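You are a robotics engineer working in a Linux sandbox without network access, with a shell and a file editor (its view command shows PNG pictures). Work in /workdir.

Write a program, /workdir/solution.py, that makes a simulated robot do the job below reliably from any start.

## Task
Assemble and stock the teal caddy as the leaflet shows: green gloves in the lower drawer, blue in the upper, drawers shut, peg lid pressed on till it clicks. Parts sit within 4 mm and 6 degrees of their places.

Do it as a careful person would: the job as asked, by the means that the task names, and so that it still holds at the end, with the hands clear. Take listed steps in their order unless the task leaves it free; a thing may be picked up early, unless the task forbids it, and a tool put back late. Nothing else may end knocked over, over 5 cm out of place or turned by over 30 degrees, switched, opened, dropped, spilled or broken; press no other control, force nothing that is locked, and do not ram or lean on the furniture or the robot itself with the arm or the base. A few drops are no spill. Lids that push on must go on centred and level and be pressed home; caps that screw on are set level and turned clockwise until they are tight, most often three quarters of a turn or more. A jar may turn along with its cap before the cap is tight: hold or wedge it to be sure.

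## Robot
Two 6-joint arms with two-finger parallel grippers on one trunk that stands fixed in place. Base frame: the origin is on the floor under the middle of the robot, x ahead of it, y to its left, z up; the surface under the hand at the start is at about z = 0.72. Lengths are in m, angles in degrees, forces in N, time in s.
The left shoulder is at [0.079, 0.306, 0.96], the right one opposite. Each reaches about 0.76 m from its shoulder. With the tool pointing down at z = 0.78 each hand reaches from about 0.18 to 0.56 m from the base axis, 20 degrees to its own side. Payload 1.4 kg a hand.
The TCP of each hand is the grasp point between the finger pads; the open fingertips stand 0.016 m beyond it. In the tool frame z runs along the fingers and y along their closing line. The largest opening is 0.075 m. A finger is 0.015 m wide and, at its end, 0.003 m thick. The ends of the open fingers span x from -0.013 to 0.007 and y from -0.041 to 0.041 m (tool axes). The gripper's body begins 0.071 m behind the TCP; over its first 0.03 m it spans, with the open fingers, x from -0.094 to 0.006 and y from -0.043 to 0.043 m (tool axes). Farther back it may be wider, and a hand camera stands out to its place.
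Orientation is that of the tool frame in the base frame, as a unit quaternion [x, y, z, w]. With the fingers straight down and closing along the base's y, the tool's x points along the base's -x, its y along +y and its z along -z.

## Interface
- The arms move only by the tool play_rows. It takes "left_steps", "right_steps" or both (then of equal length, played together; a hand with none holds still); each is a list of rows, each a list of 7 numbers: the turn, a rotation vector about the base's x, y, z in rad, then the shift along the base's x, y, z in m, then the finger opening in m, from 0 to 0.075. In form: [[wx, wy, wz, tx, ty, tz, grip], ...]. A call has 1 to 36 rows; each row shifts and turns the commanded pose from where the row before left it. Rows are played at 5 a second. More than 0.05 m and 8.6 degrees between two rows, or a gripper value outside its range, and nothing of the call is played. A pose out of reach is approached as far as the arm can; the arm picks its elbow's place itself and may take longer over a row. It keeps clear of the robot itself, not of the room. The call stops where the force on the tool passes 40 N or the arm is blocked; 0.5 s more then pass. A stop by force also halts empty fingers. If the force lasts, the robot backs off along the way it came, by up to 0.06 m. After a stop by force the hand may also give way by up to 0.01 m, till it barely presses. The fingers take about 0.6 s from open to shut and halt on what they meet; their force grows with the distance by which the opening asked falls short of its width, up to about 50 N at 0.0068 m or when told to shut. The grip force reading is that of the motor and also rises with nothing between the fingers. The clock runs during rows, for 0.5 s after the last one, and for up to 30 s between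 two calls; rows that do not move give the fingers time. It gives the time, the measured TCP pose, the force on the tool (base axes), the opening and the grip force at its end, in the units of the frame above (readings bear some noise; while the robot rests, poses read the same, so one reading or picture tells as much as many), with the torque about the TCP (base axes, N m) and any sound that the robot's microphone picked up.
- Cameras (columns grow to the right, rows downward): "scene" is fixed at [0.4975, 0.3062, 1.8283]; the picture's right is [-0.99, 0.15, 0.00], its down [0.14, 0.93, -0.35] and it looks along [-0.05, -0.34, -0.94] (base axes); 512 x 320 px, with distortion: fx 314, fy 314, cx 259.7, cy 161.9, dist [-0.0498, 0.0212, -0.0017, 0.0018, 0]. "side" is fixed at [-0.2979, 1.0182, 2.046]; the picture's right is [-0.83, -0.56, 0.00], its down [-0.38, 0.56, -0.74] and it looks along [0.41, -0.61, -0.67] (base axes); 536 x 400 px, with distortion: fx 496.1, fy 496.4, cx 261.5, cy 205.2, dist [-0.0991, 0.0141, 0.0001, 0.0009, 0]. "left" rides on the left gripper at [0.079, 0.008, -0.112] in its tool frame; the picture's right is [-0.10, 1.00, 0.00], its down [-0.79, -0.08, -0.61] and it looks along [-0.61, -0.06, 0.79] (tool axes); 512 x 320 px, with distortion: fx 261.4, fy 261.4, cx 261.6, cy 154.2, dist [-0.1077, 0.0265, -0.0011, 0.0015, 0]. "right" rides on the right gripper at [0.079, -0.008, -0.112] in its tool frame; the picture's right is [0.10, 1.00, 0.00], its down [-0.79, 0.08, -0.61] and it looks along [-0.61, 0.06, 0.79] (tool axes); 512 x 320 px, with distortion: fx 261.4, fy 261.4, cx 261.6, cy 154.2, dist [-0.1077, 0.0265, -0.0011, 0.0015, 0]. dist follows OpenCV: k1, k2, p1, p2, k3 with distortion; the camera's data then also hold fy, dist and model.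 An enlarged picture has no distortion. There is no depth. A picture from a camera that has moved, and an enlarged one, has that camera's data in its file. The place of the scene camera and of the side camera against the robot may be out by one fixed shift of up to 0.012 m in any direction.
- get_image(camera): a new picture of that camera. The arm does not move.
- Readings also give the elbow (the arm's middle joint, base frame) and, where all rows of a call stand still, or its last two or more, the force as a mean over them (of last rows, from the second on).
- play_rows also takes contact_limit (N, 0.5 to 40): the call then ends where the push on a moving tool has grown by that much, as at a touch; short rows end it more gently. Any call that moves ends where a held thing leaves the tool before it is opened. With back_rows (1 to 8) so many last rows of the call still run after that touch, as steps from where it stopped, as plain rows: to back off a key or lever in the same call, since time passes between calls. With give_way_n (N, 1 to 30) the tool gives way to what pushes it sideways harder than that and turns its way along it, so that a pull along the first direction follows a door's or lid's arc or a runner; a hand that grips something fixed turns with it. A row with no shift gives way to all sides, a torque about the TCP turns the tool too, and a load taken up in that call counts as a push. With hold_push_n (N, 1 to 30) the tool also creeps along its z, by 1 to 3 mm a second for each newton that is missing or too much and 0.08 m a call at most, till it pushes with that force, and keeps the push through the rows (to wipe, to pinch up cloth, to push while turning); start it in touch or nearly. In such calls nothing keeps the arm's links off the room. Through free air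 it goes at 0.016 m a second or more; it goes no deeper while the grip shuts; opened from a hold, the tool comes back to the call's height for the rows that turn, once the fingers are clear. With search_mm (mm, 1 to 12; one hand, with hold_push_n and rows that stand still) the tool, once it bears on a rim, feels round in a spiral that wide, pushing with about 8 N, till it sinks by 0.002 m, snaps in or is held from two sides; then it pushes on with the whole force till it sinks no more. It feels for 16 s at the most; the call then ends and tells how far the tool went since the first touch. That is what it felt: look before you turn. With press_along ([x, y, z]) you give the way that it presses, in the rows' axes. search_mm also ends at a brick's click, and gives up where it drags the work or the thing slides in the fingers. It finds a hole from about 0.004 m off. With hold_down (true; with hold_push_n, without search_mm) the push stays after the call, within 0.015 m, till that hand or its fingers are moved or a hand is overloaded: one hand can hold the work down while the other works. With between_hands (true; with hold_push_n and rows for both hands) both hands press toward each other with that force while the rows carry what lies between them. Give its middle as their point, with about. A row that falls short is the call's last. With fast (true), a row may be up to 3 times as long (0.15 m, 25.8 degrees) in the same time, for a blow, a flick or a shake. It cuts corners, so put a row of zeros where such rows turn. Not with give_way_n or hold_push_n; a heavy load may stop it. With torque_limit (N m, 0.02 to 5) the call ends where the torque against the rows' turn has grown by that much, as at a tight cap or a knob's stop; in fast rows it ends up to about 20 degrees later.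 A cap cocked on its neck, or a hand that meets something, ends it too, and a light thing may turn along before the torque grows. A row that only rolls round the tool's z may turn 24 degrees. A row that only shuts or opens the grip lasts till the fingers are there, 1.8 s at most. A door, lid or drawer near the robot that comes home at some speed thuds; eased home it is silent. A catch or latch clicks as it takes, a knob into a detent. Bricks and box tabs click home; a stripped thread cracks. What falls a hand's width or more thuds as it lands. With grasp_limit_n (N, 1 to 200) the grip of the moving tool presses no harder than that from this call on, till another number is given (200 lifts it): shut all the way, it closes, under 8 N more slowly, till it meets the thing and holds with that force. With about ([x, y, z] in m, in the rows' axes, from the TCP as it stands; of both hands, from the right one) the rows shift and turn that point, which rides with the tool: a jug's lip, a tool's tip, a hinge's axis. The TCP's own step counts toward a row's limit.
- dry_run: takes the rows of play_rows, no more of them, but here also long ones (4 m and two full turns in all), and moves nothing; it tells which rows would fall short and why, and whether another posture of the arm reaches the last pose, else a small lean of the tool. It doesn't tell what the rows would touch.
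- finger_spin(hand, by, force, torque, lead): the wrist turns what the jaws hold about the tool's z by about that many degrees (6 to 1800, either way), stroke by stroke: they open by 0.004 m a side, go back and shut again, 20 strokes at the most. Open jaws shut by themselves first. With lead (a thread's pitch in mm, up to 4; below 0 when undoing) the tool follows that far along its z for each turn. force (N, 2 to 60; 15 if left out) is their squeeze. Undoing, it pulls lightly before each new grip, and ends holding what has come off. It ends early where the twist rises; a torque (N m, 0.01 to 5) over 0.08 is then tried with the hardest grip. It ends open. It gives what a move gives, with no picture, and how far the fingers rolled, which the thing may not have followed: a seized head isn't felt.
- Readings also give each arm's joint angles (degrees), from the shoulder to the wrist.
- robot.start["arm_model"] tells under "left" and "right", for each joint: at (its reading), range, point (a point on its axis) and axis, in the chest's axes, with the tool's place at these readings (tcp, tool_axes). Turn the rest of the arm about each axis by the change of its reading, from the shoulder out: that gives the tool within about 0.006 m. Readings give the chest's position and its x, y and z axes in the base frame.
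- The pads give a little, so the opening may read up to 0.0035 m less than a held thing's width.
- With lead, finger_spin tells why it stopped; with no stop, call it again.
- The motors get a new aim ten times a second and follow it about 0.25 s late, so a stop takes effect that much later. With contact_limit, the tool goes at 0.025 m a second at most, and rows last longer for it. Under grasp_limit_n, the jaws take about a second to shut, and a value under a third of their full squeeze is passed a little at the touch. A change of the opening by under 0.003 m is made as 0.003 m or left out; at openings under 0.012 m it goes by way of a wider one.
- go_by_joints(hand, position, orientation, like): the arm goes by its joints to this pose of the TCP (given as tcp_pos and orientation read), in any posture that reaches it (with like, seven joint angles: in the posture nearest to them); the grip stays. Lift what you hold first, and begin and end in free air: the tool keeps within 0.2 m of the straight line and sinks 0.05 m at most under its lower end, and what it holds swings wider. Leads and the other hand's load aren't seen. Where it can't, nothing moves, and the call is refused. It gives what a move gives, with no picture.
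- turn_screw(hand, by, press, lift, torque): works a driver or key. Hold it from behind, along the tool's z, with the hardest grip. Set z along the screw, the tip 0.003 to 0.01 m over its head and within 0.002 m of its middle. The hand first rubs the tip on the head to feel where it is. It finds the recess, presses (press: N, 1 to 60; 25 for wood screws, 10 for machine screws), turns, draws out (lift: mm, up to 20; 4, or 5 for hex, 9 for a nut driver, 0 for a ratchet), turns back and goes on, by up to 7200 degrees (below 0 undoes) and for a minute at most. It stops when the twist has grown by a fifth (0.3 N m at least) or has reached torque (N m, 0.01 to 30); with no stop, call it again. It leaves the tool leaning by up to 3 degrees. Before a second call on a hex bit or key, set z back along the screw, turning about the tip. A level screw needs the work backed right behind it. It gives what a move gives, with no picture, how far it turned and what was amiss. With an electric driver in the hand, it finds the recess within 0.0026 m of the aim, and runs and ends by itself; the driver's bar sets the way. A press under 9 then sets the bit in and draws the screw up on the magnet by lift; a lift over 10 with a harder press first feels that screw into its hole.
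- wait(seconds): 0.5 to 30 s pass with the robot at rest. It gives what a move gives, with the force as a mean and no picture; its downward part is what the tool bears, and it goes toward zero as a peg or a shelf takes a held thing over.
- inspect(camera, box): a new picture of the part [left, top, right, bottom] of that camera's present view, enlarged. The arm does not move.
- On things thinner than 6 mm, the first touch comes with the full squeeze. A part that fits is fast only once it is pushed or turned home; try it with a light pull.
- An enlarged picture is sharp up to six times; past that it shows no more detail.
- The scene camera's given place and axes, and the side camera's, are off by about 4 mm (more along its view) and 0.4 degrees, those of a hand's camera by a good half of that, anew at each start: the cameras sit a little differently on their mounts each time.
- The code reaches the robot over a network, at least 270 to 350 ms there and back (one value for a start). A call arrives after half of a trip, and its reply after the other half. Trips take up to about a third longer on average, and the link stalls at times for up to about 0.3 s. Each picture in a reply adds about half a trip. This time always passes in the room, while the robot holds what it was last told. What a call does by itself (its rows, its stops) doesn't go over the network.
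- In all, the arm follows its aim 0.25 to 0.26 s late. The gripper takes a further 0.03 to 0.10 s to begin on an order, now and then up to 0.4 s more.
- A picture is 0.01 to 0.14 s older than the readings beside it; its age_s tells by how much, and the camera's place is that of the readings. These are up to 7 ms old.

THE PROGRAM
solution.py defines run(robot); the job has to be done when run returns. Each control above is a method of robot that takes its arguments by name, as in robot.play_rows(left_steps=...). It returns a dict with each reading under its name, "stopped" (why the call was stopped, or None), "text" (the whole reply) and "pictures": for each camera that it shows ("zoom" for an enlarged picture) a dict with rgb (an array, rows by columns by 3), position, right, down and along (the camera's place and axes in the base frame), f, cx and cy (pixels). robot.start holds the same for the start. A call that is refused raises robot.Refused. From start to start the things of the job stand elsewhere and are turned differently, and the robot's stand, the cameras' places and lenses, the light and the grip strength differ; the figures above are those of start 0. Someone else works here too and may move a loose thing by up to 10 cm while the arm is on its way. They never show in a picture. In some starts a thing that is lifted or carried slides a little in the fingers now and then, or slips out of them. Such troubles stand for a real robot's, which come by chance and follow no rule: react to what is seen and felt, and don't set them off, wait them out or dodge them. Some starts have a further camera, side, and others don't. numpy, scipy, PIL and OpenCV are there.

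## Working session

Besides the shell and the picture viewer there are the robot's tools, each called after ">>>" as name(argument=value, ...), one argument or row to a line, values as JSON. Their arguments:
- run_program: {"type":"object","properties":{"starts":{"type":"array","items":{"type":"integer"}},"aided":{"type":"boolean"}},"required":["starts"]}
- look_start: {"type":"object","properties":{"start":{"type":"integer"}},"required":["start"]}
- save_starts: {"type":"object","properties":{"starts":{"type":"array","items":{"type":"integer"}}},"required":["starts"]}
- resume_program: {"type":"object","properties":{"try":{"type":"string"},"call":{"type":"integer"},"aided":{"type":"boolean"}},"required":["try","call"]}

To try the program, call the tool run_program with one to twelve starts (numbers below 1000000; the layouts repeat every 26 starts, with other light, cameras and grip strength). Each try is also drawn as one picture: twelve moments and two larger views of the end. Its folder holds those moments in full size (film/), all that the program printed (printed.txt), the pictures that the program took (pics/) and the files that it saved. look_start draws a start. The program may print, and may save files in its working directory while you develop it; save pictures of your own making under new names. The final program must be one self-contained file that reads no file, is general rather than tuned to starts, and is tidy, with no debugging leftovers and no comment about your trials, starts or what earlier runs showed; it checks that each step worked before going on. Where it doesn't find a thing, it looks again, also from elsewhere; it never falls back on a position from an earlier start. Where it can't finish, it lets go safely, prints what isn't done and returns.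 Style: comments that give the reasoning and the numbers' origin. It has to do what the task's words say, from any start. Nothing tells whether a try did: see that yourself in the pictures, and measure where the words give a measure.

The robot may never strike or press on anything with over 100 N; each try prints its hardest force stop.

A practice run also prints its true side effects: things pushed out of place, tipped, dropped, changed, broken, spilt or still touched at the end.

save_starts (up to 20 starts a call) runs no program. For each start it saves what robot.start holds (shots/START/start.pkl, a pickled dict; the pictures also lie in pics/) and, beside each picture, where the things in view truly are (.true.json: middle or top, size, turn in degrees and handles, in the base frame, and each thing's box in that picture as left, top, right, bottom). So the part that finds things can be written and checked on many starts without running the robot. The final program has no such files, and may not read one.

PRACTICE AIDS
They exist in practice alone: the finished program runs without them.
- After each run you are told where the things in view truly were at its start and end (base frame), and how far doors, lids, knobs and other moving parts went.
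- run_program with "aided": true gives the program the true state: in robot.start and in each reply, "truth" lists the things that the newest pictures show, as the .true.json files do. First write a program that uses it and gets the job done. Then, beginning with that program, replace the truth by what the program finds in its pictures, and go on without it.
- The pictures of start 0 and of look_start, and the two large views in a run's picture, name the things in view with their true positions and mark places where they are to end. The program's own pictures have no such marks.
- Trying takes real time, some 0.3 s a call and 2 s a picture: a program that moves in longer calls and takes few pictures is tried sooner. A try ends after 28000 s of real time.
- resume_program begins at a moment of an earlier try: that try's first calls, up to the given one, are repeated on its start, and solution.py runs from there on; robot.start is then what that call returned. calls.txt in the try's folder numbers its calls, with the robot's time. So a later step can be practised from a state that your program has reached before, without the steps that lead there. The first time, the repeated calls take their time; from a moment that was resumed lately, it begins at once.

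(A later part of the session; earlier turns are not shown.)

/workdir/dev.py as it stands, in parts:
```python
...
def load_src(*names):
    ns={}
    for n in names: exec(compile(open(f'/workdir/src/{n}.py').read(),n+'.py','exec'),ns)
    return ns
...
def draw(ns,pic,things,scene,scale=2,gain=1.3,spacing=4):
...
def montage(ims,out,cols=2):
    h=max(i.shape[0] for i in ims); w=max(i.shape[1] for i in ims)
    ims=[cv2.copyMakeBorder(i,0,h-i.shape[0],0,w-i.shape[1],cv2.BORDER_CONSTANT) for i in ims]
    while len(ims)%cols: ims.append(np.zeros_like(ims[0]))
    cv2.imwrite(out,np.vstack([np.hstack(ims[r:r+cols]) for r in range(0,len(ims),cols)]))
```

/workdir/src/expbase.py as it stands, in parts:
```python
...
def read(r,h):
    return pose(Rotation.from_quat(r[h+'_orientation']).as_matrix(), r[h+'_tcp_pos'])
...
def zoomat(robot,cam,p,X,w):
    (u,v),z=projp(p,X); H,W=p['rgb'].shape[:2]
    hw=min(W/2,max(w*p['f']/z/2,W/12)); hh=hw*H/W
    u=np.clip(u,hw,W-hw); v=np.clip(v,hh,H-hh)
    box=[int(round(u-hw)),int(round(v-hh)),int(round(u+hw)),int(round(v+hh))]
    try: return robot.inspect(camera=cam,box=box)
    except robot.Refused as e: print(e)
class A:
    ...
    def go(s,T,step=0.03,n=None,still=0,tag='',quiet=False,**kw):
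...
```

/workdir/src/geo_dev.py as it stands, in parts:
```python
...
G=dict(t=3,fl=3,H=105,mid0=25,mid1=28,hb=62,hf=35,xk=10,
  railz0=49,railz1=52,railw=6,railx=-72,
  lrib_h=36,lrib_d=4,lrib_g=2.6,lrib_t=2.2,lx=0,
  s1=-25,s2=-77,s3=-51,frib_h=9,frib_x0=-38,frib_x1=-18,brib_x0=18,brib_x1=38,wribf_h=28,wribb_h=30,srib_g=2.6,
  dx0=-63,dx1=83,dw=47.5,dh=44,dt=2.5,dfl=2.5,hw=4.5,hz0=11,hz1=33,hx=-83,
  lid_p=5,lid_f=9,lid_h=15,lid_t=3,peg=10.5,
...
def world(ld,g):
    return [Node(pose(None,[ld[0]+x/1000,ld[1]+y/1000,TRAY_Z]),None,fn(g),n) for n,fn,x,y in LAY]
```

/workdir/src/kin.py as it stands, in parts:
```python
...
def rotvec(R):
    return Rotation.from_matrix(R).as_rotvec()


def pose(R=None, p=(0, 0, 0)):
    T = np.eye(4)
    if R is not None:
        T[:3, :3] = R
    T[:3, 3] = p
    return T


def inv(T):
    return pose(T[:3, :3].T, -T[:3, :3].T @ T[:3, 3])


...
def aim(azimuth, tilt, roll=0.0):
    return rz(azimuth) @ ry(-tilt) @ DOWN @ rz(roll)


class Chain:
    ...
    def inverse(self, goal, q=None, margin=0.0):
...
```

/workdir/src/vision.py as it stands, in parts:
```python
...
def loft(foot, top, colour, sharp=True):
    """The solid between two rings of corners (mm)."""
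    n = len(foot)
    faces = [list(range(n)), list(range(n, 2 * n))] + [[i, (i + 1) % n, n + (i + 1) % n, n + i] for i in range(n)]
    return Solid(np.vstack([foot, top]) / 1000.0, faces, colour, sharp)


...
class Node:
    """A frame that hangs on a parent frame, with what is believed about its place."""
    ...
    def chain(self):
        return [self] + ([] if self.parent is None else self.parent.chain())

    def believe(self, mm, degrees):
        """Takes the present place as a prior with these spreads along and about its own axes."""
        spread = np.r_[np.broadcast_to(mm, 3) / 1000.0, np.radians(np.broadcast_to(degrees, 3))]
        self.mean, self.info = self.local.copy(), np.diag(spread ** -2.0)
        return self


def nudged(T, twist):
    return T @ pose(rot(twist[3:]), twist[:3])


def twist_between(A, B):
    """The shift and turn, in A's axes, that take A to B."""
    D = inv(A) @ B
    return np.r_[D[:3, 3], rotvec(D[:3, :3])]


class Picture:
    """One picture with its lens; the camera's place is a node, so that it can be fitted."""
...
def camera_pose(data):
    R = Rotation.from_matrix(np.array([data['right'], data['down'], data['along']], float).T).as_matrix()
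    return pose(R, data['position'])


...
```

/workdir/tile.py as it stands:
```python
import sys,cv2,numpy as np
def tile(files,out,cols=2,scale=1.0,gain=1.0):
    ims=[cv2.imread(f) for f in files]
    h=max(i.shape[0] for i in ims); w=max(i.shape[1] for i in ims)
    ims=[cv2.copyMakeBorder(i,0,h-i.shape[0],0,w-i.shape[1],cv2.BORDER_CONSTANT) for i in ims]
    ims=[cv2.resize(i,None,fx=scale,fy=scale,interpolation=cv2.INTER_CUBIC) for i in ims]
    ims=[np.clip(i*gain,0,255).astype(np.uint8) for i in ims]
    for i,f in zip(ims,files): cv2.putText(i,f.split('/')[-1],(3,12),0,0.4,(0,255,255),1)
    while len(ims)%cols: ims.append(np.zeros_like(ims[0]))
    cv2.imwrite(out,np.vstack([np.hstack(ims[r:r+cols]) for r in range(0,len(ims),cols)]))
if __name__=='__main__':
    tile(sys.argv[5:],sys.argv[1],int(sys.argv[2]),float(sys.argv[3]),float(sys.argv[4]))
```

View /workdir/v/a.png

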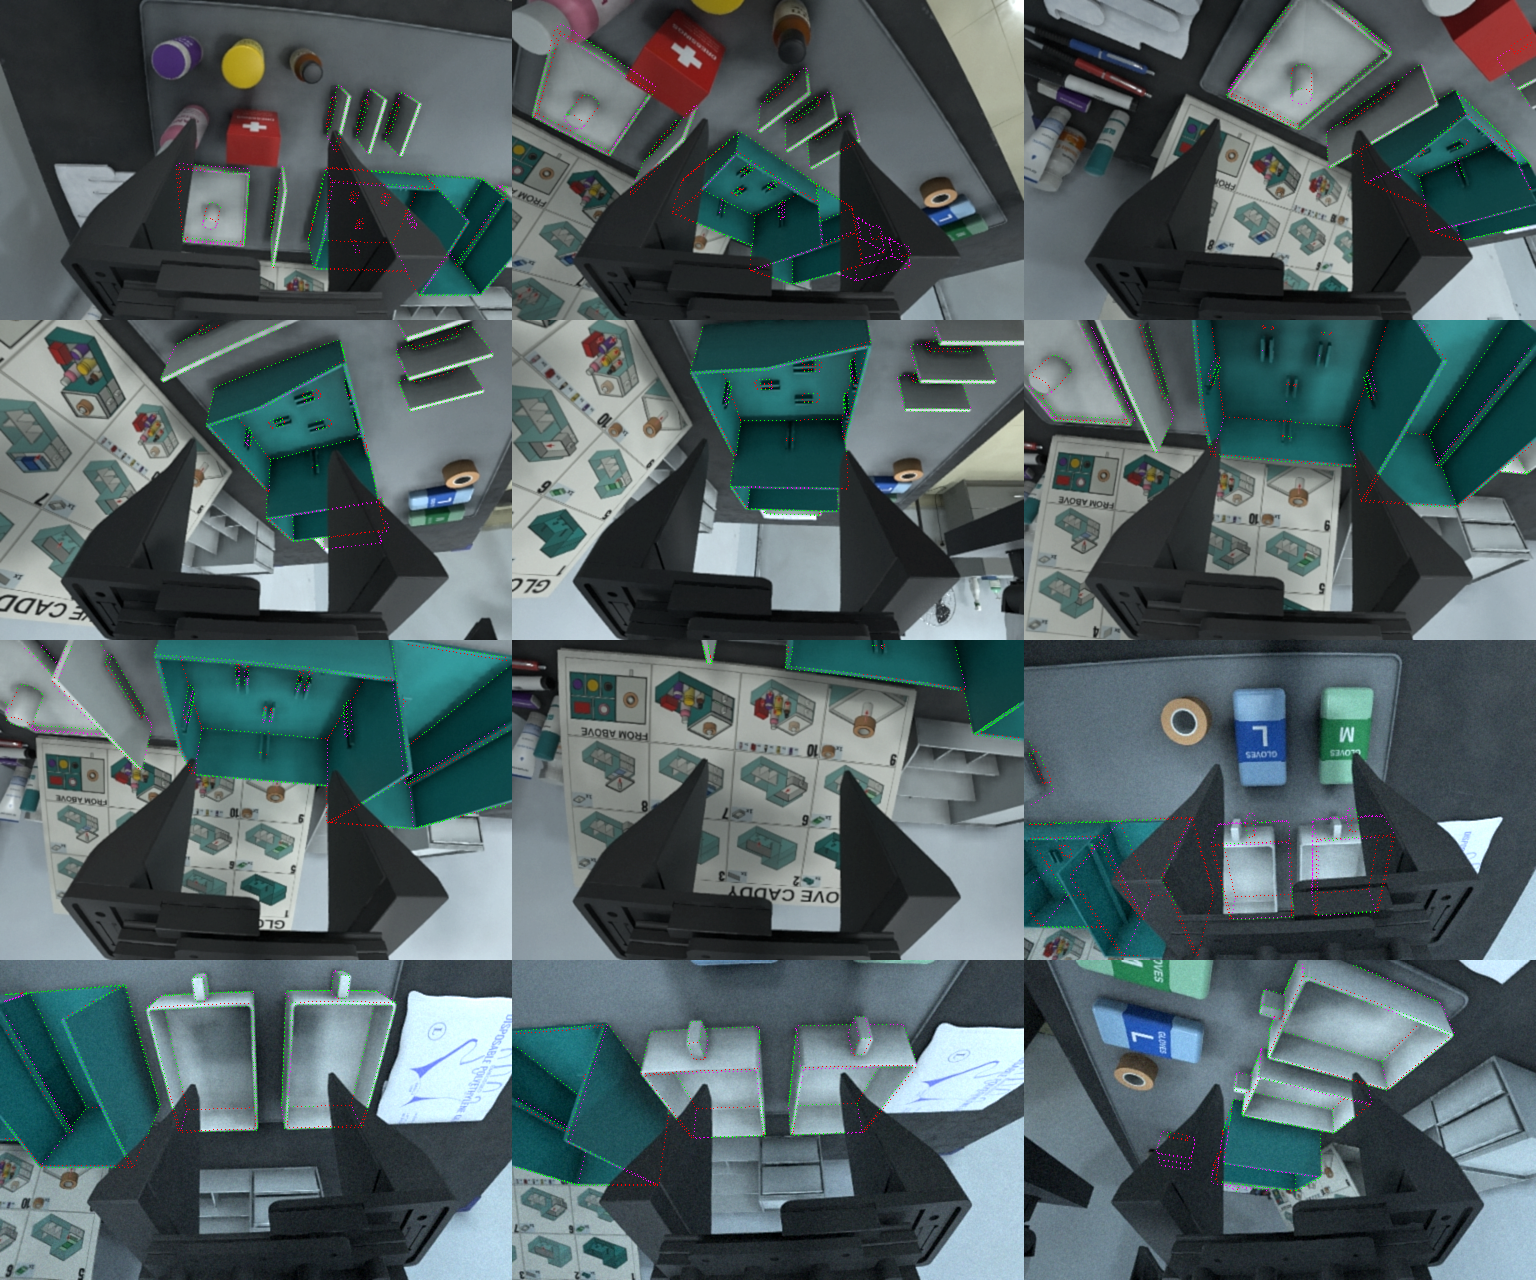

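```bash
cd /workdir
cat > src/exp4.py <<'E'
def run(robot):
    a=A(robot,'right'); b=A(robot,'left'); log=[]
    def rec(h):
        r=robot.get_image(camera=h.h); p=r['pictures'][h.h]
        log.append(dict(hand=h.h,pic=p,q=r[h.h+'_joint angles'],F=r[h.h+'_ft_force'],M=r[h.h+'_moment'],T=read(r,h.h),cmd=h.cmd.copy(),op=r[h.h+'_opening'])); return p
    b.go(pose(aim(0,0),[.36,.30,.96]),quiet=True)
    rng=np.random.default_rng(1)
    cad=np.array([.565,-.017,.76])
    # leaflet
    a.go(pose(aim(0,35),[.56,-.17,.93]),quiet=True); p=rec(a)
    for X in ([.72,-.27,.775],[.72,-.1,.775]): zoomat(robot,'right',p,X,.13)
    for h,sg in ((a,-1),(b,1)):
        n=0
        while n<26:
            az=rng.uniform(-40,90)*-sg; t=rng.uniform(-5,45); roll=rng.uniform(-20,20)
            R=aim(az,t,roll); d=R@np.array([-.35,0,.93]); cam=cad+rng.uniform(-.06,.06,3)*[1,1,0]-d*rng.uniform(.2,.33)
            P=cam-R@np.array([.079,0,-.112])
            if P[2]<.89 or cam[2]<.9 or P[0]>.62: continue
            q,e=h.chain.inverse(pose(R,P),margin=.08)
            if e>1e-4: continue
            h.go(pose(R,P),quiet=True); rec(h); n+=1
        h.go(pose(aim(0,0),[.33,.3*sg,.96]),quiet=True)
    b.go(pose(aim(-75,52),[.45,.17,1.05]))
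    for roll,g in ((0,.075),(45,.075),(90,.075),(90,.02),(-45,.02)):
        a.grip=g; a.go(pose(aim(roll,0),np.array([.42,-.1,.92])+aim(roll,0)@[.044,0,0]),still=3)
        p=rec(b); z=zoomat(robot,'left',p,[.42,-.1,.98],.32); log[-1]['other']=read(z,'right'); log[-1]['zoom']=z['pictures']['zoom']; log[-1]['oop']=z['right_opening']
        rec(a)
    pickle.dump(log,open('log.pkl','wb'))
E
cat src/kin.py src/expbase.py src/exp4.py > solution.py
```

```text
(no output)
```

>>> run_program(
  starts=[12,14,21],
)

```text
start 12: the program crashed; ended at 5 s after 3 calls; force stops 0; side effects: none; picture: runs/008_start12/film.png
truly, at the start (base frame, m): long divider middle [0.57, -0.21, 0.753], turned 0.0 degrees; short divider middle [0.405, -0.07, 0.747], turned -90.0 degrees; short divider middle [0.405, -0.112, 0.747], turned -90.0 degrees; short divider middle [0.405, -0.154, 0.747], turned -90.0 degrees; white drawer middle [0.565, 0.32, 0.746], turned -90.0 degrees; white drawer middle [0.565, 0.193, 0.746], turned -90.0 degrees; green glove bundle middle [0.38, 0.325, 0.734], turned -90.0 degrees; blue glove bundle middle [0.38, 0.23, 0.734], turned -90.0 degrees; plaster tape roll middle [0.355, 0.15, 0.736], turned -90.0 degrees; pink lotion bottle middle [0.43, -0.335, 0.78], turned -90.0 degrees; red dressing carton middle [0.43, -0.255, 0.764], turned -90.0 degrees; brown antiseptic bottle middle [0.345, -0.205, 0.763], turned -90.0 degrees; yellow cotton bud tub middle [0.345, -0.27, 0.764], turned -90.0 degrees; purple gauze roll middle [0.345, -0.34, 0.761], turned -90.0 degrees; peg lid middle [0.575, -0.31, 0.746], turned -90.0 degrees; grey parts tray middle [0.48, -0.005, 0.729], turned -90.0 degrees
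truly, at the end (base frame, m): long divider middle [0.57, -0.21, 0.753], turned 0.0 degrees; short divider middle [0.405, -0.07, 0.747], turned -90.0 degrees; short divider middle [0.405, -0.112, 0.747], turned -90.0 degrees; short divider middle [0.405, -0.154, 0.747], turned -90.0 degrees; white drawer middle [0.565, 0.32, 0.746], turned -90.0 degrees; white drawer middle [0.565, 0.193, 0.746], turned -90.0 degrees; green glove bundle middle [0.38, 0.325, 0.734], turned -90.0 degrees; blue glove bundle middle [0.38, 0.23, 0.734], turned -90.0 degrees; plaster tape roll middle [0.355, 0.15, 0.736], turned -90.0 degrees; pink lotion bottle middle [0.43, -0.335, 0.78], turned -90.0 degrees; red dressing carton middle [0.43, -0.255, 0.764], turned -90.0 degrees; brown antiseptic bottle middle [0.345, -0.205, 0.763], turned -90.0 degrees; yellow cotton bud tub middle [0.345, -0.27, 0.764], turned -90.0 degrees; purple gauze roll middle [0.345, -0.34, 0.761], turned -90.0 degrees; peg lid middle [0.575, -0.31, 0.746], turned -90.0 degrees; teal caddy middle [0.565, -0.017, 0.776], turned -90.0 degrees
Traceback (most recent call last):
  File "solution.py", line 135, in run
    a.go(pose(aim(0,35),[.56,-.17,.93]),quiet=True); p=rec(a)
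                                                       ~~~^^^
  File "solution.py", line 130, in rec
    log.append(dict(hand=h.h,pic=p,q=r[h.h+'_joint angles'],F=r[h.h+'_ft_force'],M=r[h.h+'_moment'],T=read(r,h.h),cmd=h.cmd.copy(),op=r[h.h+'_opening'])); return p
                                     ~^^^^^^^^^^^^^^^^^^^^^
KeyError: 'right_joint angles'

start 14: the program crashed; ended at 5 s after 3 calls; force stops 0; side effects: none; picture: runs/008_start14/film.png
truly, at the start (base frame, m): long divider middle [0.57, -0.21, 0.753], turned 0.0 degrees; short divider middle [0.405, -0.07, 0.747], turned -90.0 degrees; short divider middle [0.405, -0.112, 0.747], turned -90.0 degrees; short divider middle [0.405, -0.154, 0.747], turned -90.0 degrees; white drawer middle [0.565, 0.32, 0.746], turned -90.0 degrees; white drawer middle [0.565, 0.193, 0.746], turned -90.0 degrees; green glove bundle middle [0.38, 0.325, 0.734], turned -90.0 degrees; blue glove bundle middle [0.38, 0.23, 0.734], turned -90.0 degrees; plaster tape roll middle [0.355, 0.15, 0.736], turned -90.0 degrees; pink lotion bottle middle [0.43, -0.335, 0.78], turned -90.0 degrees; red dressing carton middle [0.43, -0.255, 0.764], turned -90.0 degrees; brown antiseptic bottle middle [0.345, -0.205, 0.763], turned -90.0 degrees; yellow cotton bud tub middle [0.345, -0.27, 0.764], turned -90.0 degrees; purple gauze roll middle [0.345, -0.34, 0.761], turned -90.0 degrees; peg lid middle [0.575, -0.31, 0.746], turned -90.0 degrees; grey parts tray middle [0.48, -0.005, 0.729], turned -90.0 degrees
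truly, at the end (base frame, m): long divider middle [0.57, -0.21, 0.753], turned 0.0 degrees; short divider middle [0.405, -0.07, 0.747], turned -90.0 degrees; short divider middle [0.405, -0.112, 0.747], turned -90.0 degrees; short divider middle [0.405, -0.154, 0.747], turned -90.0 degrees; white drawer middle [0.565, 0.32, 0.746], turned -90.0 degrees; white drawer middle [0.565, 0.193, 0.746], turned -90.0 degrees; green glove bundle middle [0.38, 0.325, 0.734], turned -90.0 degrees; blue glove bundle middle [0.38, 0.23, 0.734], turned -90.0 degrees; plaster tape roll middle [0.355, 0.15, 0.736], turned -90.0 degrees; pink lotion bottle middle [0.43, -0.335, 0.78], turned -90.0 degrees; red dressing carton middle [0.43, -0.255, 0.764], turned -90.0 degrees; brown antiseptic bottle middle [0.345, -0.205, 0.763], turned -90.0 degrees; yellow cotton bud tub middle [0.345, -0.27, 0.764], turned -90.0 degrees; purple gauze roll middle [0.345, -0.34, 0.761], turned -90.0 degrees; peg lid middle [0.575, -0.31, 0.746], turned -90.0 degrees; teal caddy middle [0.565, -0.017, 0.776], turned -90.0 degrees
Traceback (most recent call last):
  File "solution.py", line 135, in run
    a.go(pose(aim(0,35),[.56,-.17,.93]),quiet=True); p=rec(a)
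                                                       ~~~^^^
  File "solution.py", line 130, in rec
    log.append(dict(hand=h.h,pic=p,q=r[h.h+'_joint angles'],F=r[h.h+'_ft_force'],M=r[h.h+'_moment'],T=read(r,h.h),cmd=h.cmd.copy(),op=r[h.h+'_opening'])); return p
                                     ~^^^^^^^^^^^^^^^^^^^^^
KeyError: 'right_joint angles'

start 21: the program crashed; ended at 6 s after 3 calls; force stops 0; side effects: none; picture: runs/008_start21/film.png
truly, at the start (base frame, m): long divider middle [0.57, -0.21, 0.753], turned 0.0 degrees; short divider middle [0.405, -0.07, 0.747], turned -90.0 degrees; short divider middle [0.405, -0.112, 0.747], turned -90.0 degrees; short divider middle [0.405, -0.154, 0.747], turned -90.0 degrees; white drawer middle [0.565, 0.32, 0.746], turned -90.0 degrees; white drawer middle [0.565, 0.193, 0.746], turned -90.0 degrees; green glove bundle middle [0.38, 0.325, 0.734], turned -90.0 degrees; blue glove bundle middle [0.38, 0.23, 0.734], turned -90.0 degrees; plaster tape roll middle [0.355, 0.15, 0.736], turned -90.0 degrees; pink lotion bottle middle [0.43, -0.335, 0.78], turned -90.0 degrees; red dressing carton middle [0.43, -0.255, 0.764], turned -90.0 degrees; brown antiseptic bottle middle [0.345, -0.205, 0.763], turned -90.0 degrees; yellow cotton bud tub middle [0.345, -0.27, 0.764], turned -90.0 degrees; purple gauze roll middle [0.345, -0.34, 0.761], turned -90.0 degrees; peg lid middle [0.575, -0.31, 0.746], turned -90.0 degrees; grey parts tray middle [0.48, -0.005, 0.729], turned -90.0 degrees
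truly, at the end (base frame, m): long divider middle [0.57, -0.21, 0.753], turned 0.0 degrees; short divider middle [0.405, -0.07, 0.747], turned -90.0 degrees; short divider middle [0.405, -0.112, 0.747], turned -90.0 degrees; short divider middle [0.405, -0.154, 0.747], turned -90.0 degrees; white drawer middle [0.565, 0.32, 0.746], turned -90.0 degrees; white drawer middle [0.565, 0.193, 0.746], turned -90.0 degrees; green glove bundle middle [0.38, 0.325, 0.734], turned -90.0 degrees; blue glove bundle middle [0.38, 0.23, 0.734], turned -90.0 degrees; plaster tape roll middle [0.355, 0.15, 0.736], turned -90.0 degrees; pink lotion bottle middle [0.43, -0.335, 0.78], turned -90.0 degrees; red dressing carton middle [0.43, -0.255, 0.764], turned -90.0 degrees; brown antiseptic bottle middle [0.345, -0.205, 0.763], turned -90.0 degrees; yellow cotton bud tub middle [0.345, -0.27, 0.764], turned -90.0 degrees; purple gauze roll middle [0.345, -0.34, 0.761], turned -90.0 degrees; peg lid middle [0.575, -0.31, 0.746], turned -90.0 degrees; teal caddy middle [0.565, -0.017, 0.776], turned -90.0 degrees
Traceback (most recent call last):
  File "solution.py", line 135, in run
    a.go(pose(aim(0,35),[.56,-.17,.93]),quiet=True); p=rec(a)
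                                                       ~~~^^^
  File "solution.py", line 130, in rec
    log.append(dict(hand=h.h,pic=p,q=r[h.h+'_joint angles'],F=r[h.h+'_ft_force'],M=r[h.h+'_moment'],T=read(r,h.h),cmd=h.cmd.copy(),op=r[h.h+'_opening'])); return p
                                     ~^^^^^^^^^^^^^^^^^^^^^
KeyError: 'right_joint angles'
```

```bash
cd /workdir; ls -d runs/*; d=$(ls -d runs/*start14 | tail -1); ls $d; python3 tile.py v/a.png 3 1.0 1.7 $(ls $d/pics/*zoom.png)
```

```text
runs/003_start2
runs/004_start0
runs/004_start3
runs/005_start10
runs/006_start12
runs/007_start12
runs/008_start12
runs/008_start14
runs/008_start21
calls.txt
film
film.png
pics
printed.txt
solution.pyls: cannot access 'runs/008_start14/pics/*zoom.png': No such file or directory
Traceback (most recent call last):
  File "/workdir/tile.py", line 12, in <module>
    tile(sys.argv[5:],sys.argv[1],int(sys.argv[2]),float(sys.argv[3]),float(sys.argv[4]))
    ~~~~^^^^^^^^^^^^^^^^^^^^^^^^^^^^^^^^^^^^^^^^^^^^^^^^^^^^^^^^^^^^^^^^^^^^^^^^^^^^^^^^^
  File "/workdir/tile.py", line 4, in tile
    h=max(i.shape[0] for i in ims); w=max(i.shape[1] for i in ims)
ValueError: max() iterable argument is empty
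```

View /workdir/v/a.png

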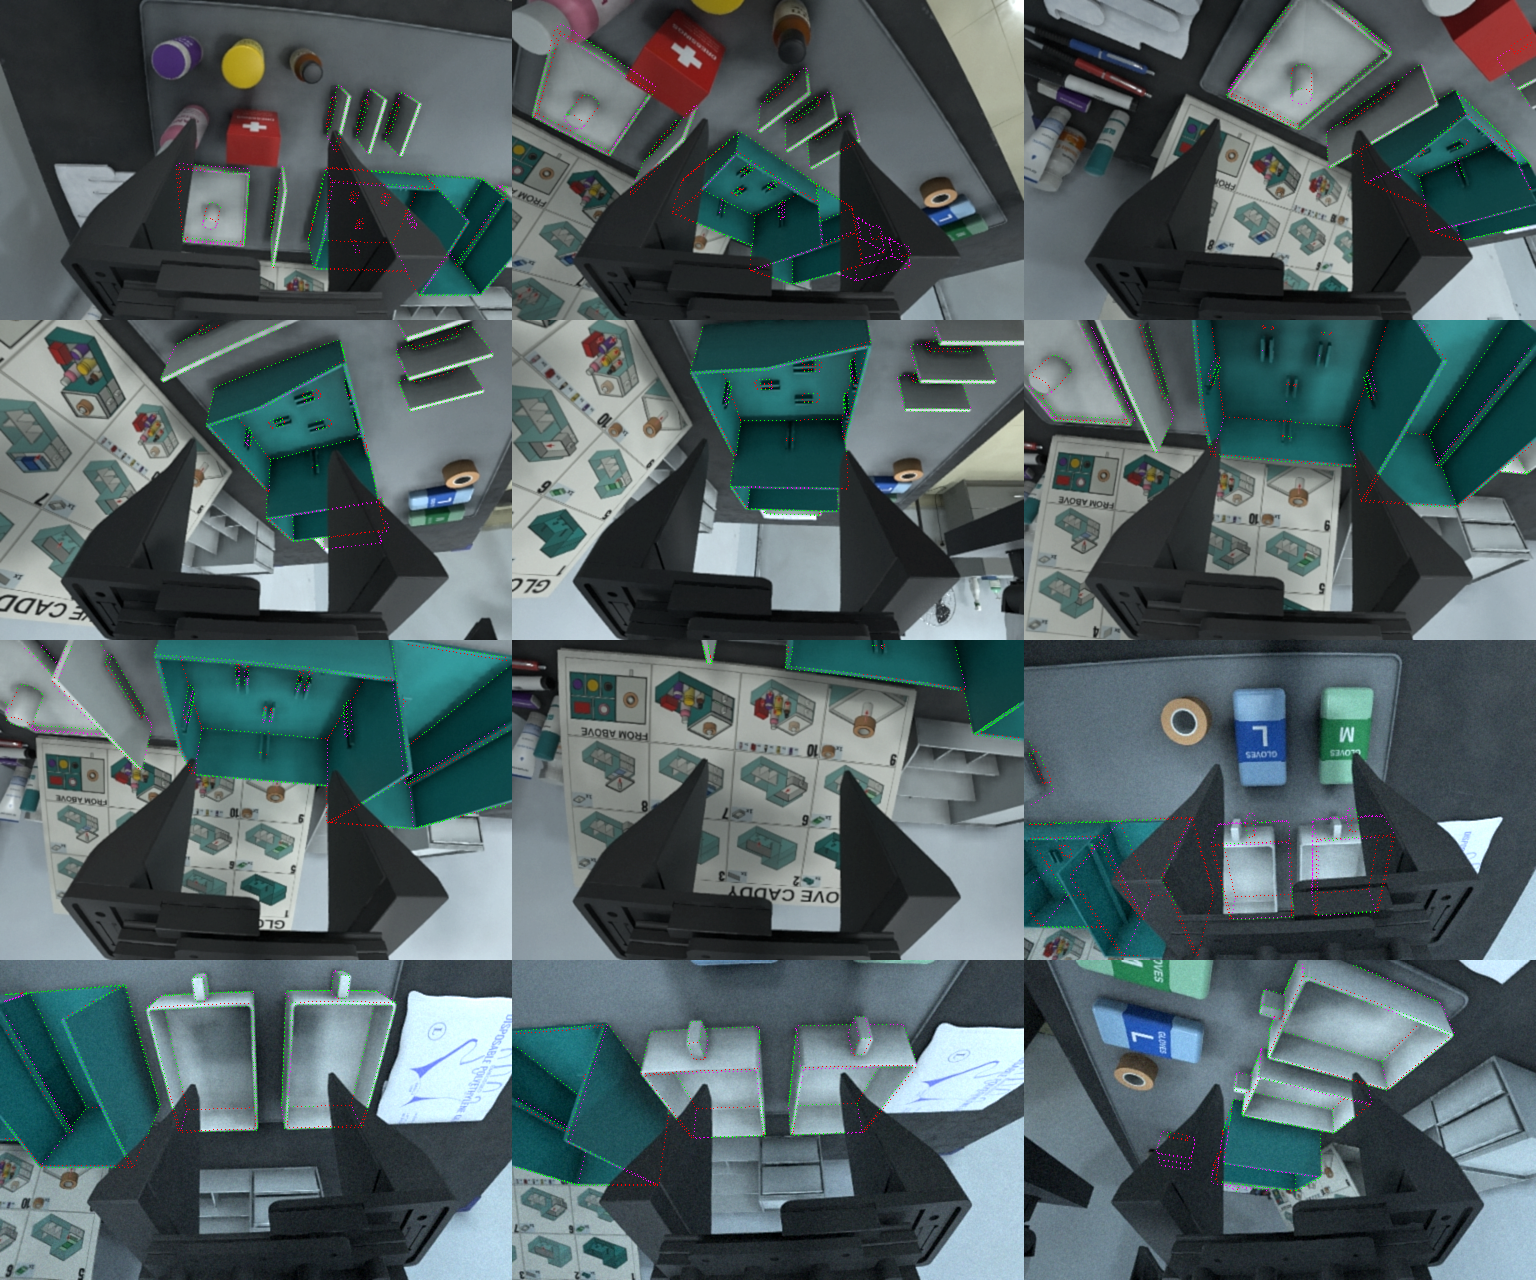

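```bash
cd /workdir
python3 - <<'E'
s=open('src/exp4.py').read()
s=s.replace("p=r['pictures'][h.h]\n","p=r['pictures'][h.h]; r=h.r\n").replace("read(z,'right')","read(a.r,'right')").replace("z['right_opening']","a.r['right_opening']")
open('src/exp4.py','w').write(s)
E
cat src/kin.py src/expbase.py src/exp4.py > solution.py
```

```text
(no output)
```

>>> run_program(
  starts=[14,21],
)

```text
start 14: the program ran to its end; ended at 176 s after 132 calls; force stops 0; side effects: none; picture: runs/009_start14/film.png
truly, at the start (base frame, m): long divider middle [0.57, -0.21, 0.753], turned 0.0 degrees; short divider middle [0.405, -0.07, 0.747], turned -90.0 degrees; short divider middle [0.405, -0.112, 0.747], turned -90.0 degrees; short divider middle [0.405, -0.154, 0.747], turned -90.0 degrees; white drawer middle [0.565, 0.32, 0.746], turned -90.0 degrees; white drawer middle [0.565, 0.193, 0.746], turned -90.0 degrees; green glove bundle middle [0.38, 0.325, 0.734], turned -90.0 degrees; blue glove bundle middle [0.38, 0.23, 0.734], turned -90.0 degrees; plaster tape roll middle [0.355, 0.15, 0.736], turned -90.0 degrees; pink lotion bottle middle [0.43, -0.335, 0.78], turned -90.0 degrees; red dressing carton middle [0.43, -0.255, 0.764], turned -90.0 degrees; brown antiseptic bottle middle [0.345, -0.205, 0.763], turned -90.0 degrees; yellow cotton bud tub middle [0.345, -0.27, 0.764], turned -90.0 degrees; purple gauze roll middle [0.345, -0.34, 0.761], turned -90.0 degrees; peg lid middle [0.575, -0.31, 0.746], turned -90.0 degrees; grey parts tray middle [0.48, -0.005, 0.729], turned -90.0 degrees
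truly, at the end (base frame, m): long divider middle [0.57, -0.21, 0.753], turned 0.0 degrees; short divider middle [0.405, -0.07, 0.747], turned -90.0 degrees; short divider middle [0.405, -0.112, 0.747], turned -90.0 degrees; short divider middle [0.405, -0.154, 0.747], turned -90.0 degrees; white drawer middle [0.565, 0.32, 0.746], turned -90.0 degrees; white drawer middle [0.565, 0.193, 0.746], turned -90.0 degrees; green glove bundle middle [0.38, 0.325, 0.734], turned -90.0 degrees; blue glove bundle middle [0.38, 0.23, 0.734], turned -90.0 degrees; plaster tape roll middle [0.355, 0.15, 0.736], turned -90.0 degrees; pink lotion bottle middle [0.43, -0.335, 0.78], turned -90.0 degrees; red dressing carton middle [0.43, -0.255, 0.764], turned -90.0 degrees; brown antiseptic bottle middle [0.345, -0.205, 0.763], turned -90.0 degrees; yellow cotton bud tub middle [0.345, -0.27, 0.764], turned -90.0 degrees; purple gauze roll middle [0.345, -0.34, 0.761], turned -90.0 degrees; peg lid middle [0.575, -0.31, 0.746], turned -90.0 degrees; grey parts tray middle [0.48, -0.005, 0.729], turned -90.0 degrees
 pos [ 449.4  169.9 1051.1] err [-0.6 -0.1  1.1] [ 0.15 -0.28  0.52] F [-3.3, 0.3, -2.5] op 0.075 None []
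 pos [ 373.9 -100.7  921.7] err [-2.1 -0.7  1.7] [ 0.69 -0.34  0.46] F [-1.6, -0.9, -0.9] op 0.075 None []
 pos [ 388.1 -131.3  918.7] err [-0.79 -0.19 -1.3 ] [-0.15  0.06 -0.08] F [0.1, -0.8, -0.1] op 0.075 None []
 pos [ 419.5 -143.9  918.9] err [-0.5  0.1 -1.1] [-0.32  0.32 -0.16] F [-0.3, 0.1, 0.0] op 0.075 None []
 pos [ 419.3 -144.   919.6] err [-0.7  0.  -0.4] [-0.16  0.16 -0.16] F [-1.4, -0.3, -0.6] op 0.0198 None []
 pos [387.2 -70.3 917.5] err [-1.69 -1.41 -2.5 ] [0.04 0.11 0.23] F [2.2, -0.5, 0.6] op 0.0198 None []

start 21: the program ran to its end; ended at 175 s after 132 calls; force stops 0; side effects: none; picture: runs/009_start21/film.png
truly, at the start (base frame, m): long divider middle [0.57, -0.21, 0.753], turned 0.0 degrees; short divider middle [0.405, -0.07, 0.747], turned -90.0 degrees; short divider middle [0.405, -0.112, 0.747], turned -90.0 degrees; short divider middle [0.405, -0.154, 0.747], turned -90.0 degrees; white drawer middle [0.565, 0.32, 0.746], turned -90.0 degrees; white drawer middle [0.565, 0.193, 0.746], turned -90.0 degrees; green glove bundle middle [0.38, 0.325, 0.734], turned -90.0 degrees; blue glove bundle middle [0.38, 0.23, 0.734], turned -90.0 degrees; plaster tape roll middle [0.355, 0.15, 0.736], turned -90.0 degrees; pink lotion bottle middle [0.43, -0.335, 0.78], turned -90.0 degrees; red dressing carton middle [0.43, -0.255, 0.764], turned -90.0 degrees; brown antiseptic bottle middle [0.345, -0.205, 0.763], turned -90.0 degrees; yellow cotton bud tub middle [0.345, -0.27, 0.764], turned -90.0 degrees; purple gauze roll middle [0.345, -0.34, 0.761], turned -90.0 degrees; peg lid middle [0.575, -0.31, 0.746], turned -90.0 degrees; grey parts tray middle [0.48, -0.005, 0.729], turned -90.0 degrees
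truly, at the end (base frame, m): long divider middle [0.57, -0.21, 0.753], turned 0.0 degrees; short divider middle [0.405, -0.07, 0.747], turned -90.0 degrees; short divider middle [0.405, -0.112, 0.747], turned -90.0 degrees; short divider middle [0.405, -0.154, 0.747], turned -90.0 degrees; white drawer middle [0.565, 0.32, 0.746], turned -90.0 degrees; white drawer middle [0.565, 0.193, 0.746], turned -90.0 degrees; green glove bundle middle [0.38, 0.325, 0.734], turned -90.0 degrees; blue glove bundle middle [0.38, 0.23, 0.734], turned -90.0 degrees; plaster tape roll middle [0.355, 0.15, 0.736], turned -90.0 degrees; pink lotion bottle middle [0.43, -0.335, 0.78], turned -90.0 degrees; red dressing carton middle [0.43, -0.255, 0.764], turned -90.0 degrees; brown antiseptic bottle middle [0.345, -0.205, 0.763], turned -90.0 degrees; yellow cotton bud tub middle [0.345, -0.27, 0.764], turned -90.0 degrees; purple gauze roll middle [0.345, -0.34, 0.761], turned -90.0 degrees; peg lid middle [0.575, -0.31, 0.746], turned -90.0 degrees; grey parts tray middle [0.48, -0.005, 0.729], turned -90.0 degrees
 pos [ 450.1  170.7 1049.6] err [ 0.1  0.7 -0.4] [-0.02 -0.08  0.22] F [-2.0, 0.2, -1.1] op 0.0749 None []
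 pos [374.2 -97.9 921.5] err [-1.8  2.1  1.5] [ 0.57 -0.11  0.34] F [-1.9, -1.2, -0.4] op 0.0749 None []
 pos [ 388.2 -130.6  918.3] err [-0.69  0.51 -1.7 ] [ 0.02  0.26 -0.08] F [1.0, 0.2, -0.4] op 0.0749 None []
 pos [ 419.8 -143.2  918.3] err [-0.2  0.8 -1.7] [0.   0.16 0.  ] F [0.2, 0.5, -0.9] op 0.0749 None []
 pos [ 419.3 -143.1  918.2] err [-0.7  0.9 -1.8] [0.   0.16 0.  ] F [1.4, 0.3, 0.3] op 0.0198 None []
 pos [387.9 -69.9 917.4] err [-0.99 -1.01 -2.6 ] [-0.02  0.26  0.23] F [0.3, 0.5, -0.5] op 0.0198 None []
```

```bash
cd /workdir; d=$(ls -d runs/*start14 | tail -1); ls $d; python3 tile.py v/a.png 3 1.0 1.7 $(ls $d/pics/*zoom.png)
```

```text
calls.txt
film
film.png
log.pkl
pics
printed.txt
solution.py
```

View /workdir/v/a.png

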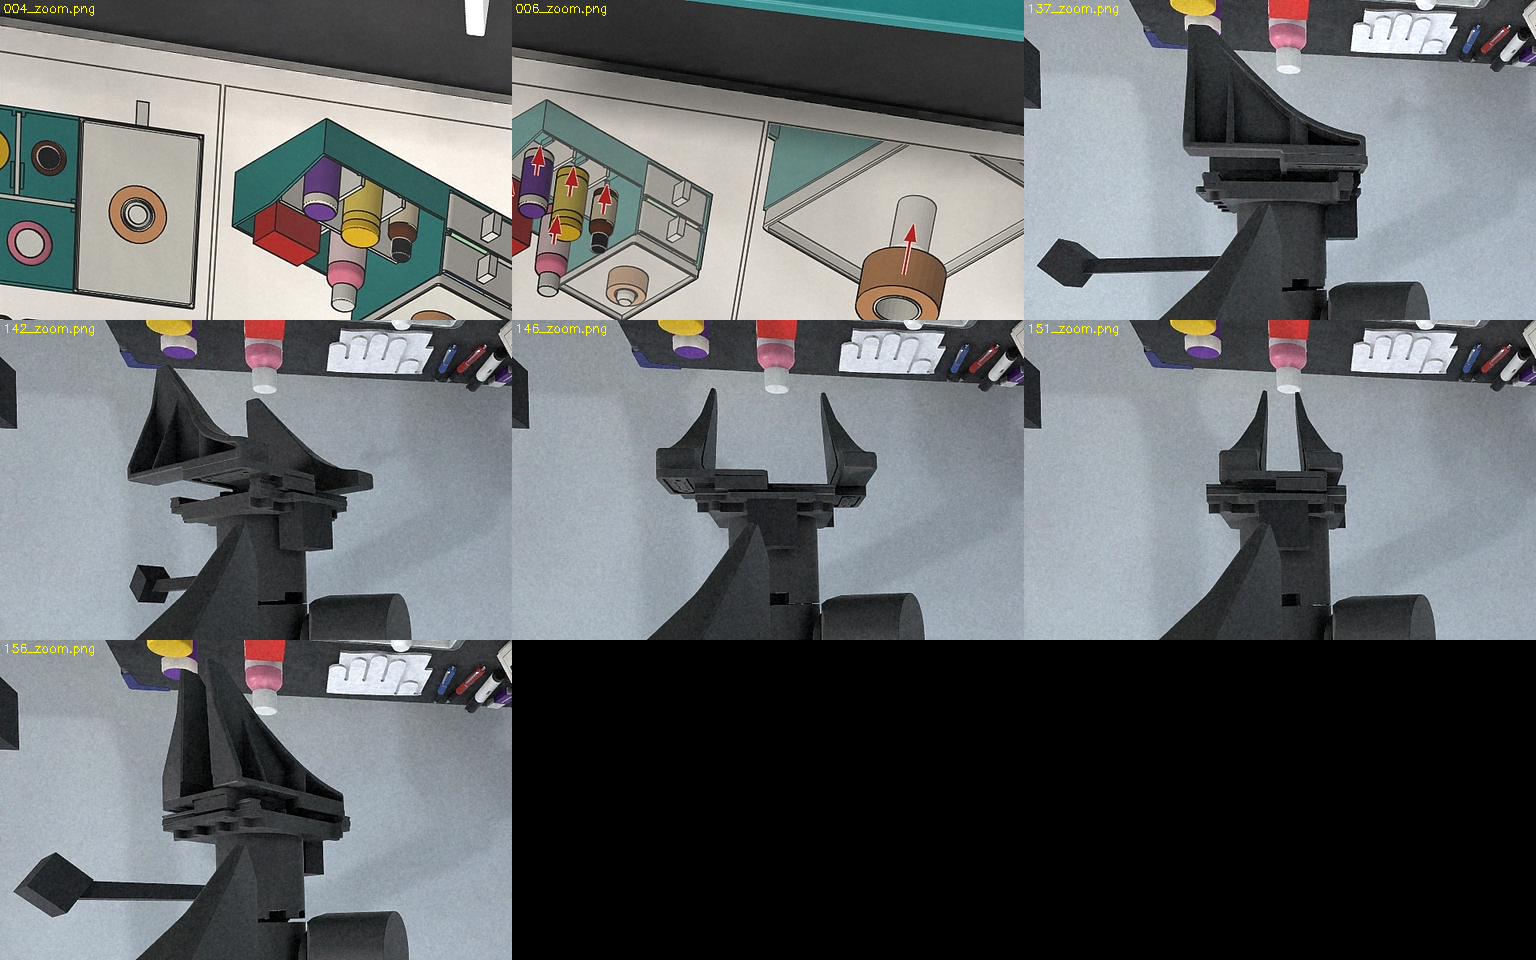

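```bash
cd /workdir; cat >> src/geo_dev.py <<'E'
G.update(fz0=14,fx0=-5,fX0=5,fy0=3, fx1=-25,fX1=6,fy1=8, fx2=-52,fX2=7,fy2=20, fz3=-46,fx3=-90,fX3=7,fy3=30,fz4=-55,
  gl=55,gw=27.5,gh=20,tape_r=24.5,tape_i=12.5)
def fingers(g,op):
    rings=[(g['fz0'],g['fx0'],g['fX0'],g['fy0']),(-5,g['fx1'],g['fX1'],g['fy1']),(-30,g['fx2'],g['fX2'],g['fy2']),(g['fz3'],g['fx3'],g['fX3'],g['fy3']),(g['fz4'],g['fx3'],g['fX3'],g['fy3'])]
    S=[]; h=op*500
    for sg in (-1,1):
        R=[[(x0,sg*h,z),(x1,sg*h,z),(x1,sg*(h+y),z),(x0,sg*(h+y),z)] for z,x0,x1,y in rings]
        S+=[loft(a,b,BLACK) for a,b in zip(R,R[1:])]
    S.append(box(-92,4,-48,48,-85,-60,BLACK,False))
    return S
MOUNT={'left':None,'right':None}
E
cat > /tmp/f2.py <<'E'
import sys; sys.path.insert(0,'/workdir')
from dev import *
ns=load_src('kin','vision','geo_dev'); globals().update(ns)
W=world((.57,-.21),G)
out=[]
for run in ('009_start14','009_start21'):
    log=pickle.load(open(f'/workdir/runs/{run}/log.pkl','rb'))
    M={}
    for h in ('left','right'):
        Ms=[inv(l['T'])@camera_pose(l['pic']) for l in log if l['hand']==h]
        M[h]=pose(Rotation.from_matrix([m[:3,:3] for m in Ms]).mean().as_matrix(),np.median([m[:3,3] for m in Ms],0))
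        print(run,h,M[h][:3,3]*1000,np.degrees(rotvec(M[h][:3,:3])),np.std([m[:3,3] for m in Ms],0)*1000, log[0]['pic']['f'])
    last={}
    for l in log:
        h=l['hand']; Hr=camera_pose(l['pic'])@inv(M[h])
        best=None
        rng=np.random.default_rng(0)
        inits=[last.get(h,np.zeros(6))]+[np.r_[0,0,0,rng.normal(0,.04,3)] for _ in range(8)]
        for k,tw in enumerate(inits):
            hand=Node(Hr,None,fingers(G,l['op'])).believe(8,4); hand.local=nudged(Hr,tw); cam=Node(M[h],hand); pic=Picture(l['pic'],cam)
            cov,s=fit([pic],W,W+[hand],[hand],(24,16,10,5,3))
            sc=sum(a*b for a,b in s.values())/max(1,sum(b for a,b in s.values()))
            if best is None or sc>best[0]: best=(sc,hand.local,cov,s)
            if sc>0.7: break
        l['fit'],l['cov'],l['score'],l['read'],l['mount'],l['run']=best[1],best[2],best[0],Hr,M[h],run
        if best[0]>.65: last[h]=twist_between(Hr,best[1])
        out.append(l)
    print([round(l['score'],2) for l in log])
pickle.dump(out,open('/workdir/views9.pkl','wb'))
ims=[]
for l in out[2:4]+out[30:32]:
    hand=Node(l['fit'],None,fingers(G,l['op'])); pic=Picture(l['pic'],Node(l['mount'],hand)); ims.append(draw(ns,pic,W+[hand],W+[hand],1.5))
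montage(ims,'/workdir/v/a.png',2)
E
python3 /tmp/f2.py
```

```text
009_start14 left [  79.62    7.87 -110.96] [-28.42 -31.39  91.82] [0.63 0.56 0.43] 261.4
009_start14 right [  78.84   -8.49 -112.11] [-30.59 -27.74  81.13] [0.35 0.59 0.32] 261.4
[0.78, 0.71, 0.72, 0.8, 0.76, 0.71, 0.84, 0.65, 0.74, 0.73, 0.69, 0.73, 0.75, 0.75, 0.72, 0.74, 0.74, 0.78, 0.7, 0.7, 0.7, 0.79, 0.77, 0.75, 0.7, 0.67, 0.79, 0.81, 0.78, 0.7, 0.79, 0.77, 0.78, 0.79, 0.72, 0.84, 0.77, 0.82, 0.7, 0.63, 0.77, 0.81, 0.73, 0.71, 0.76, 0.73, 0.85, 0.86, 0.83, 0.7, 0.83, 0.82, 0.83, 0.9, 0.8, 0.9, 0.83, 0.91, 0.83, 0.91, 0.82, 0.89, 0.78]
009_start21 left [  80.39    7.13 -110.8 ] [-28.51 -31.39  91.79] [0.48 0.41 0.36] 261.4
009_start21 right [  80.43   -8.3  -112.51] [-30.53 -27.74  81.06] [0.72 0.64 0.73] 261.4
[0.76, 0.73, 0.72, 0.78, 0.7, 0.73, 0.82, 0.69, 0.77, 0.73, 0.68, 0.73, 0.73, 0.74, 0.72, 0.72, 0.76, 0.78, 0.67, 0.72, 0.75, 0.79, 0.76, 0.73, 0.72, 0.7, 0.79, 0.76, 0.76, 0.72, 0.78, 0.74, 0.78, 0.77, 0.71, 0.81, 0.79, 0.8, 0.71, 0.65, 0.79, 0.8, 0.73, 0.72, 0.76, 0.71, 0.84, 0.83, 0.82, 0.72, 0.81, 0.83, 0.79, 0.94, 0.78, 0.94, 0.81, 0.94, 0.78, 0.94, 0.8, 0.94, 0.79]
```

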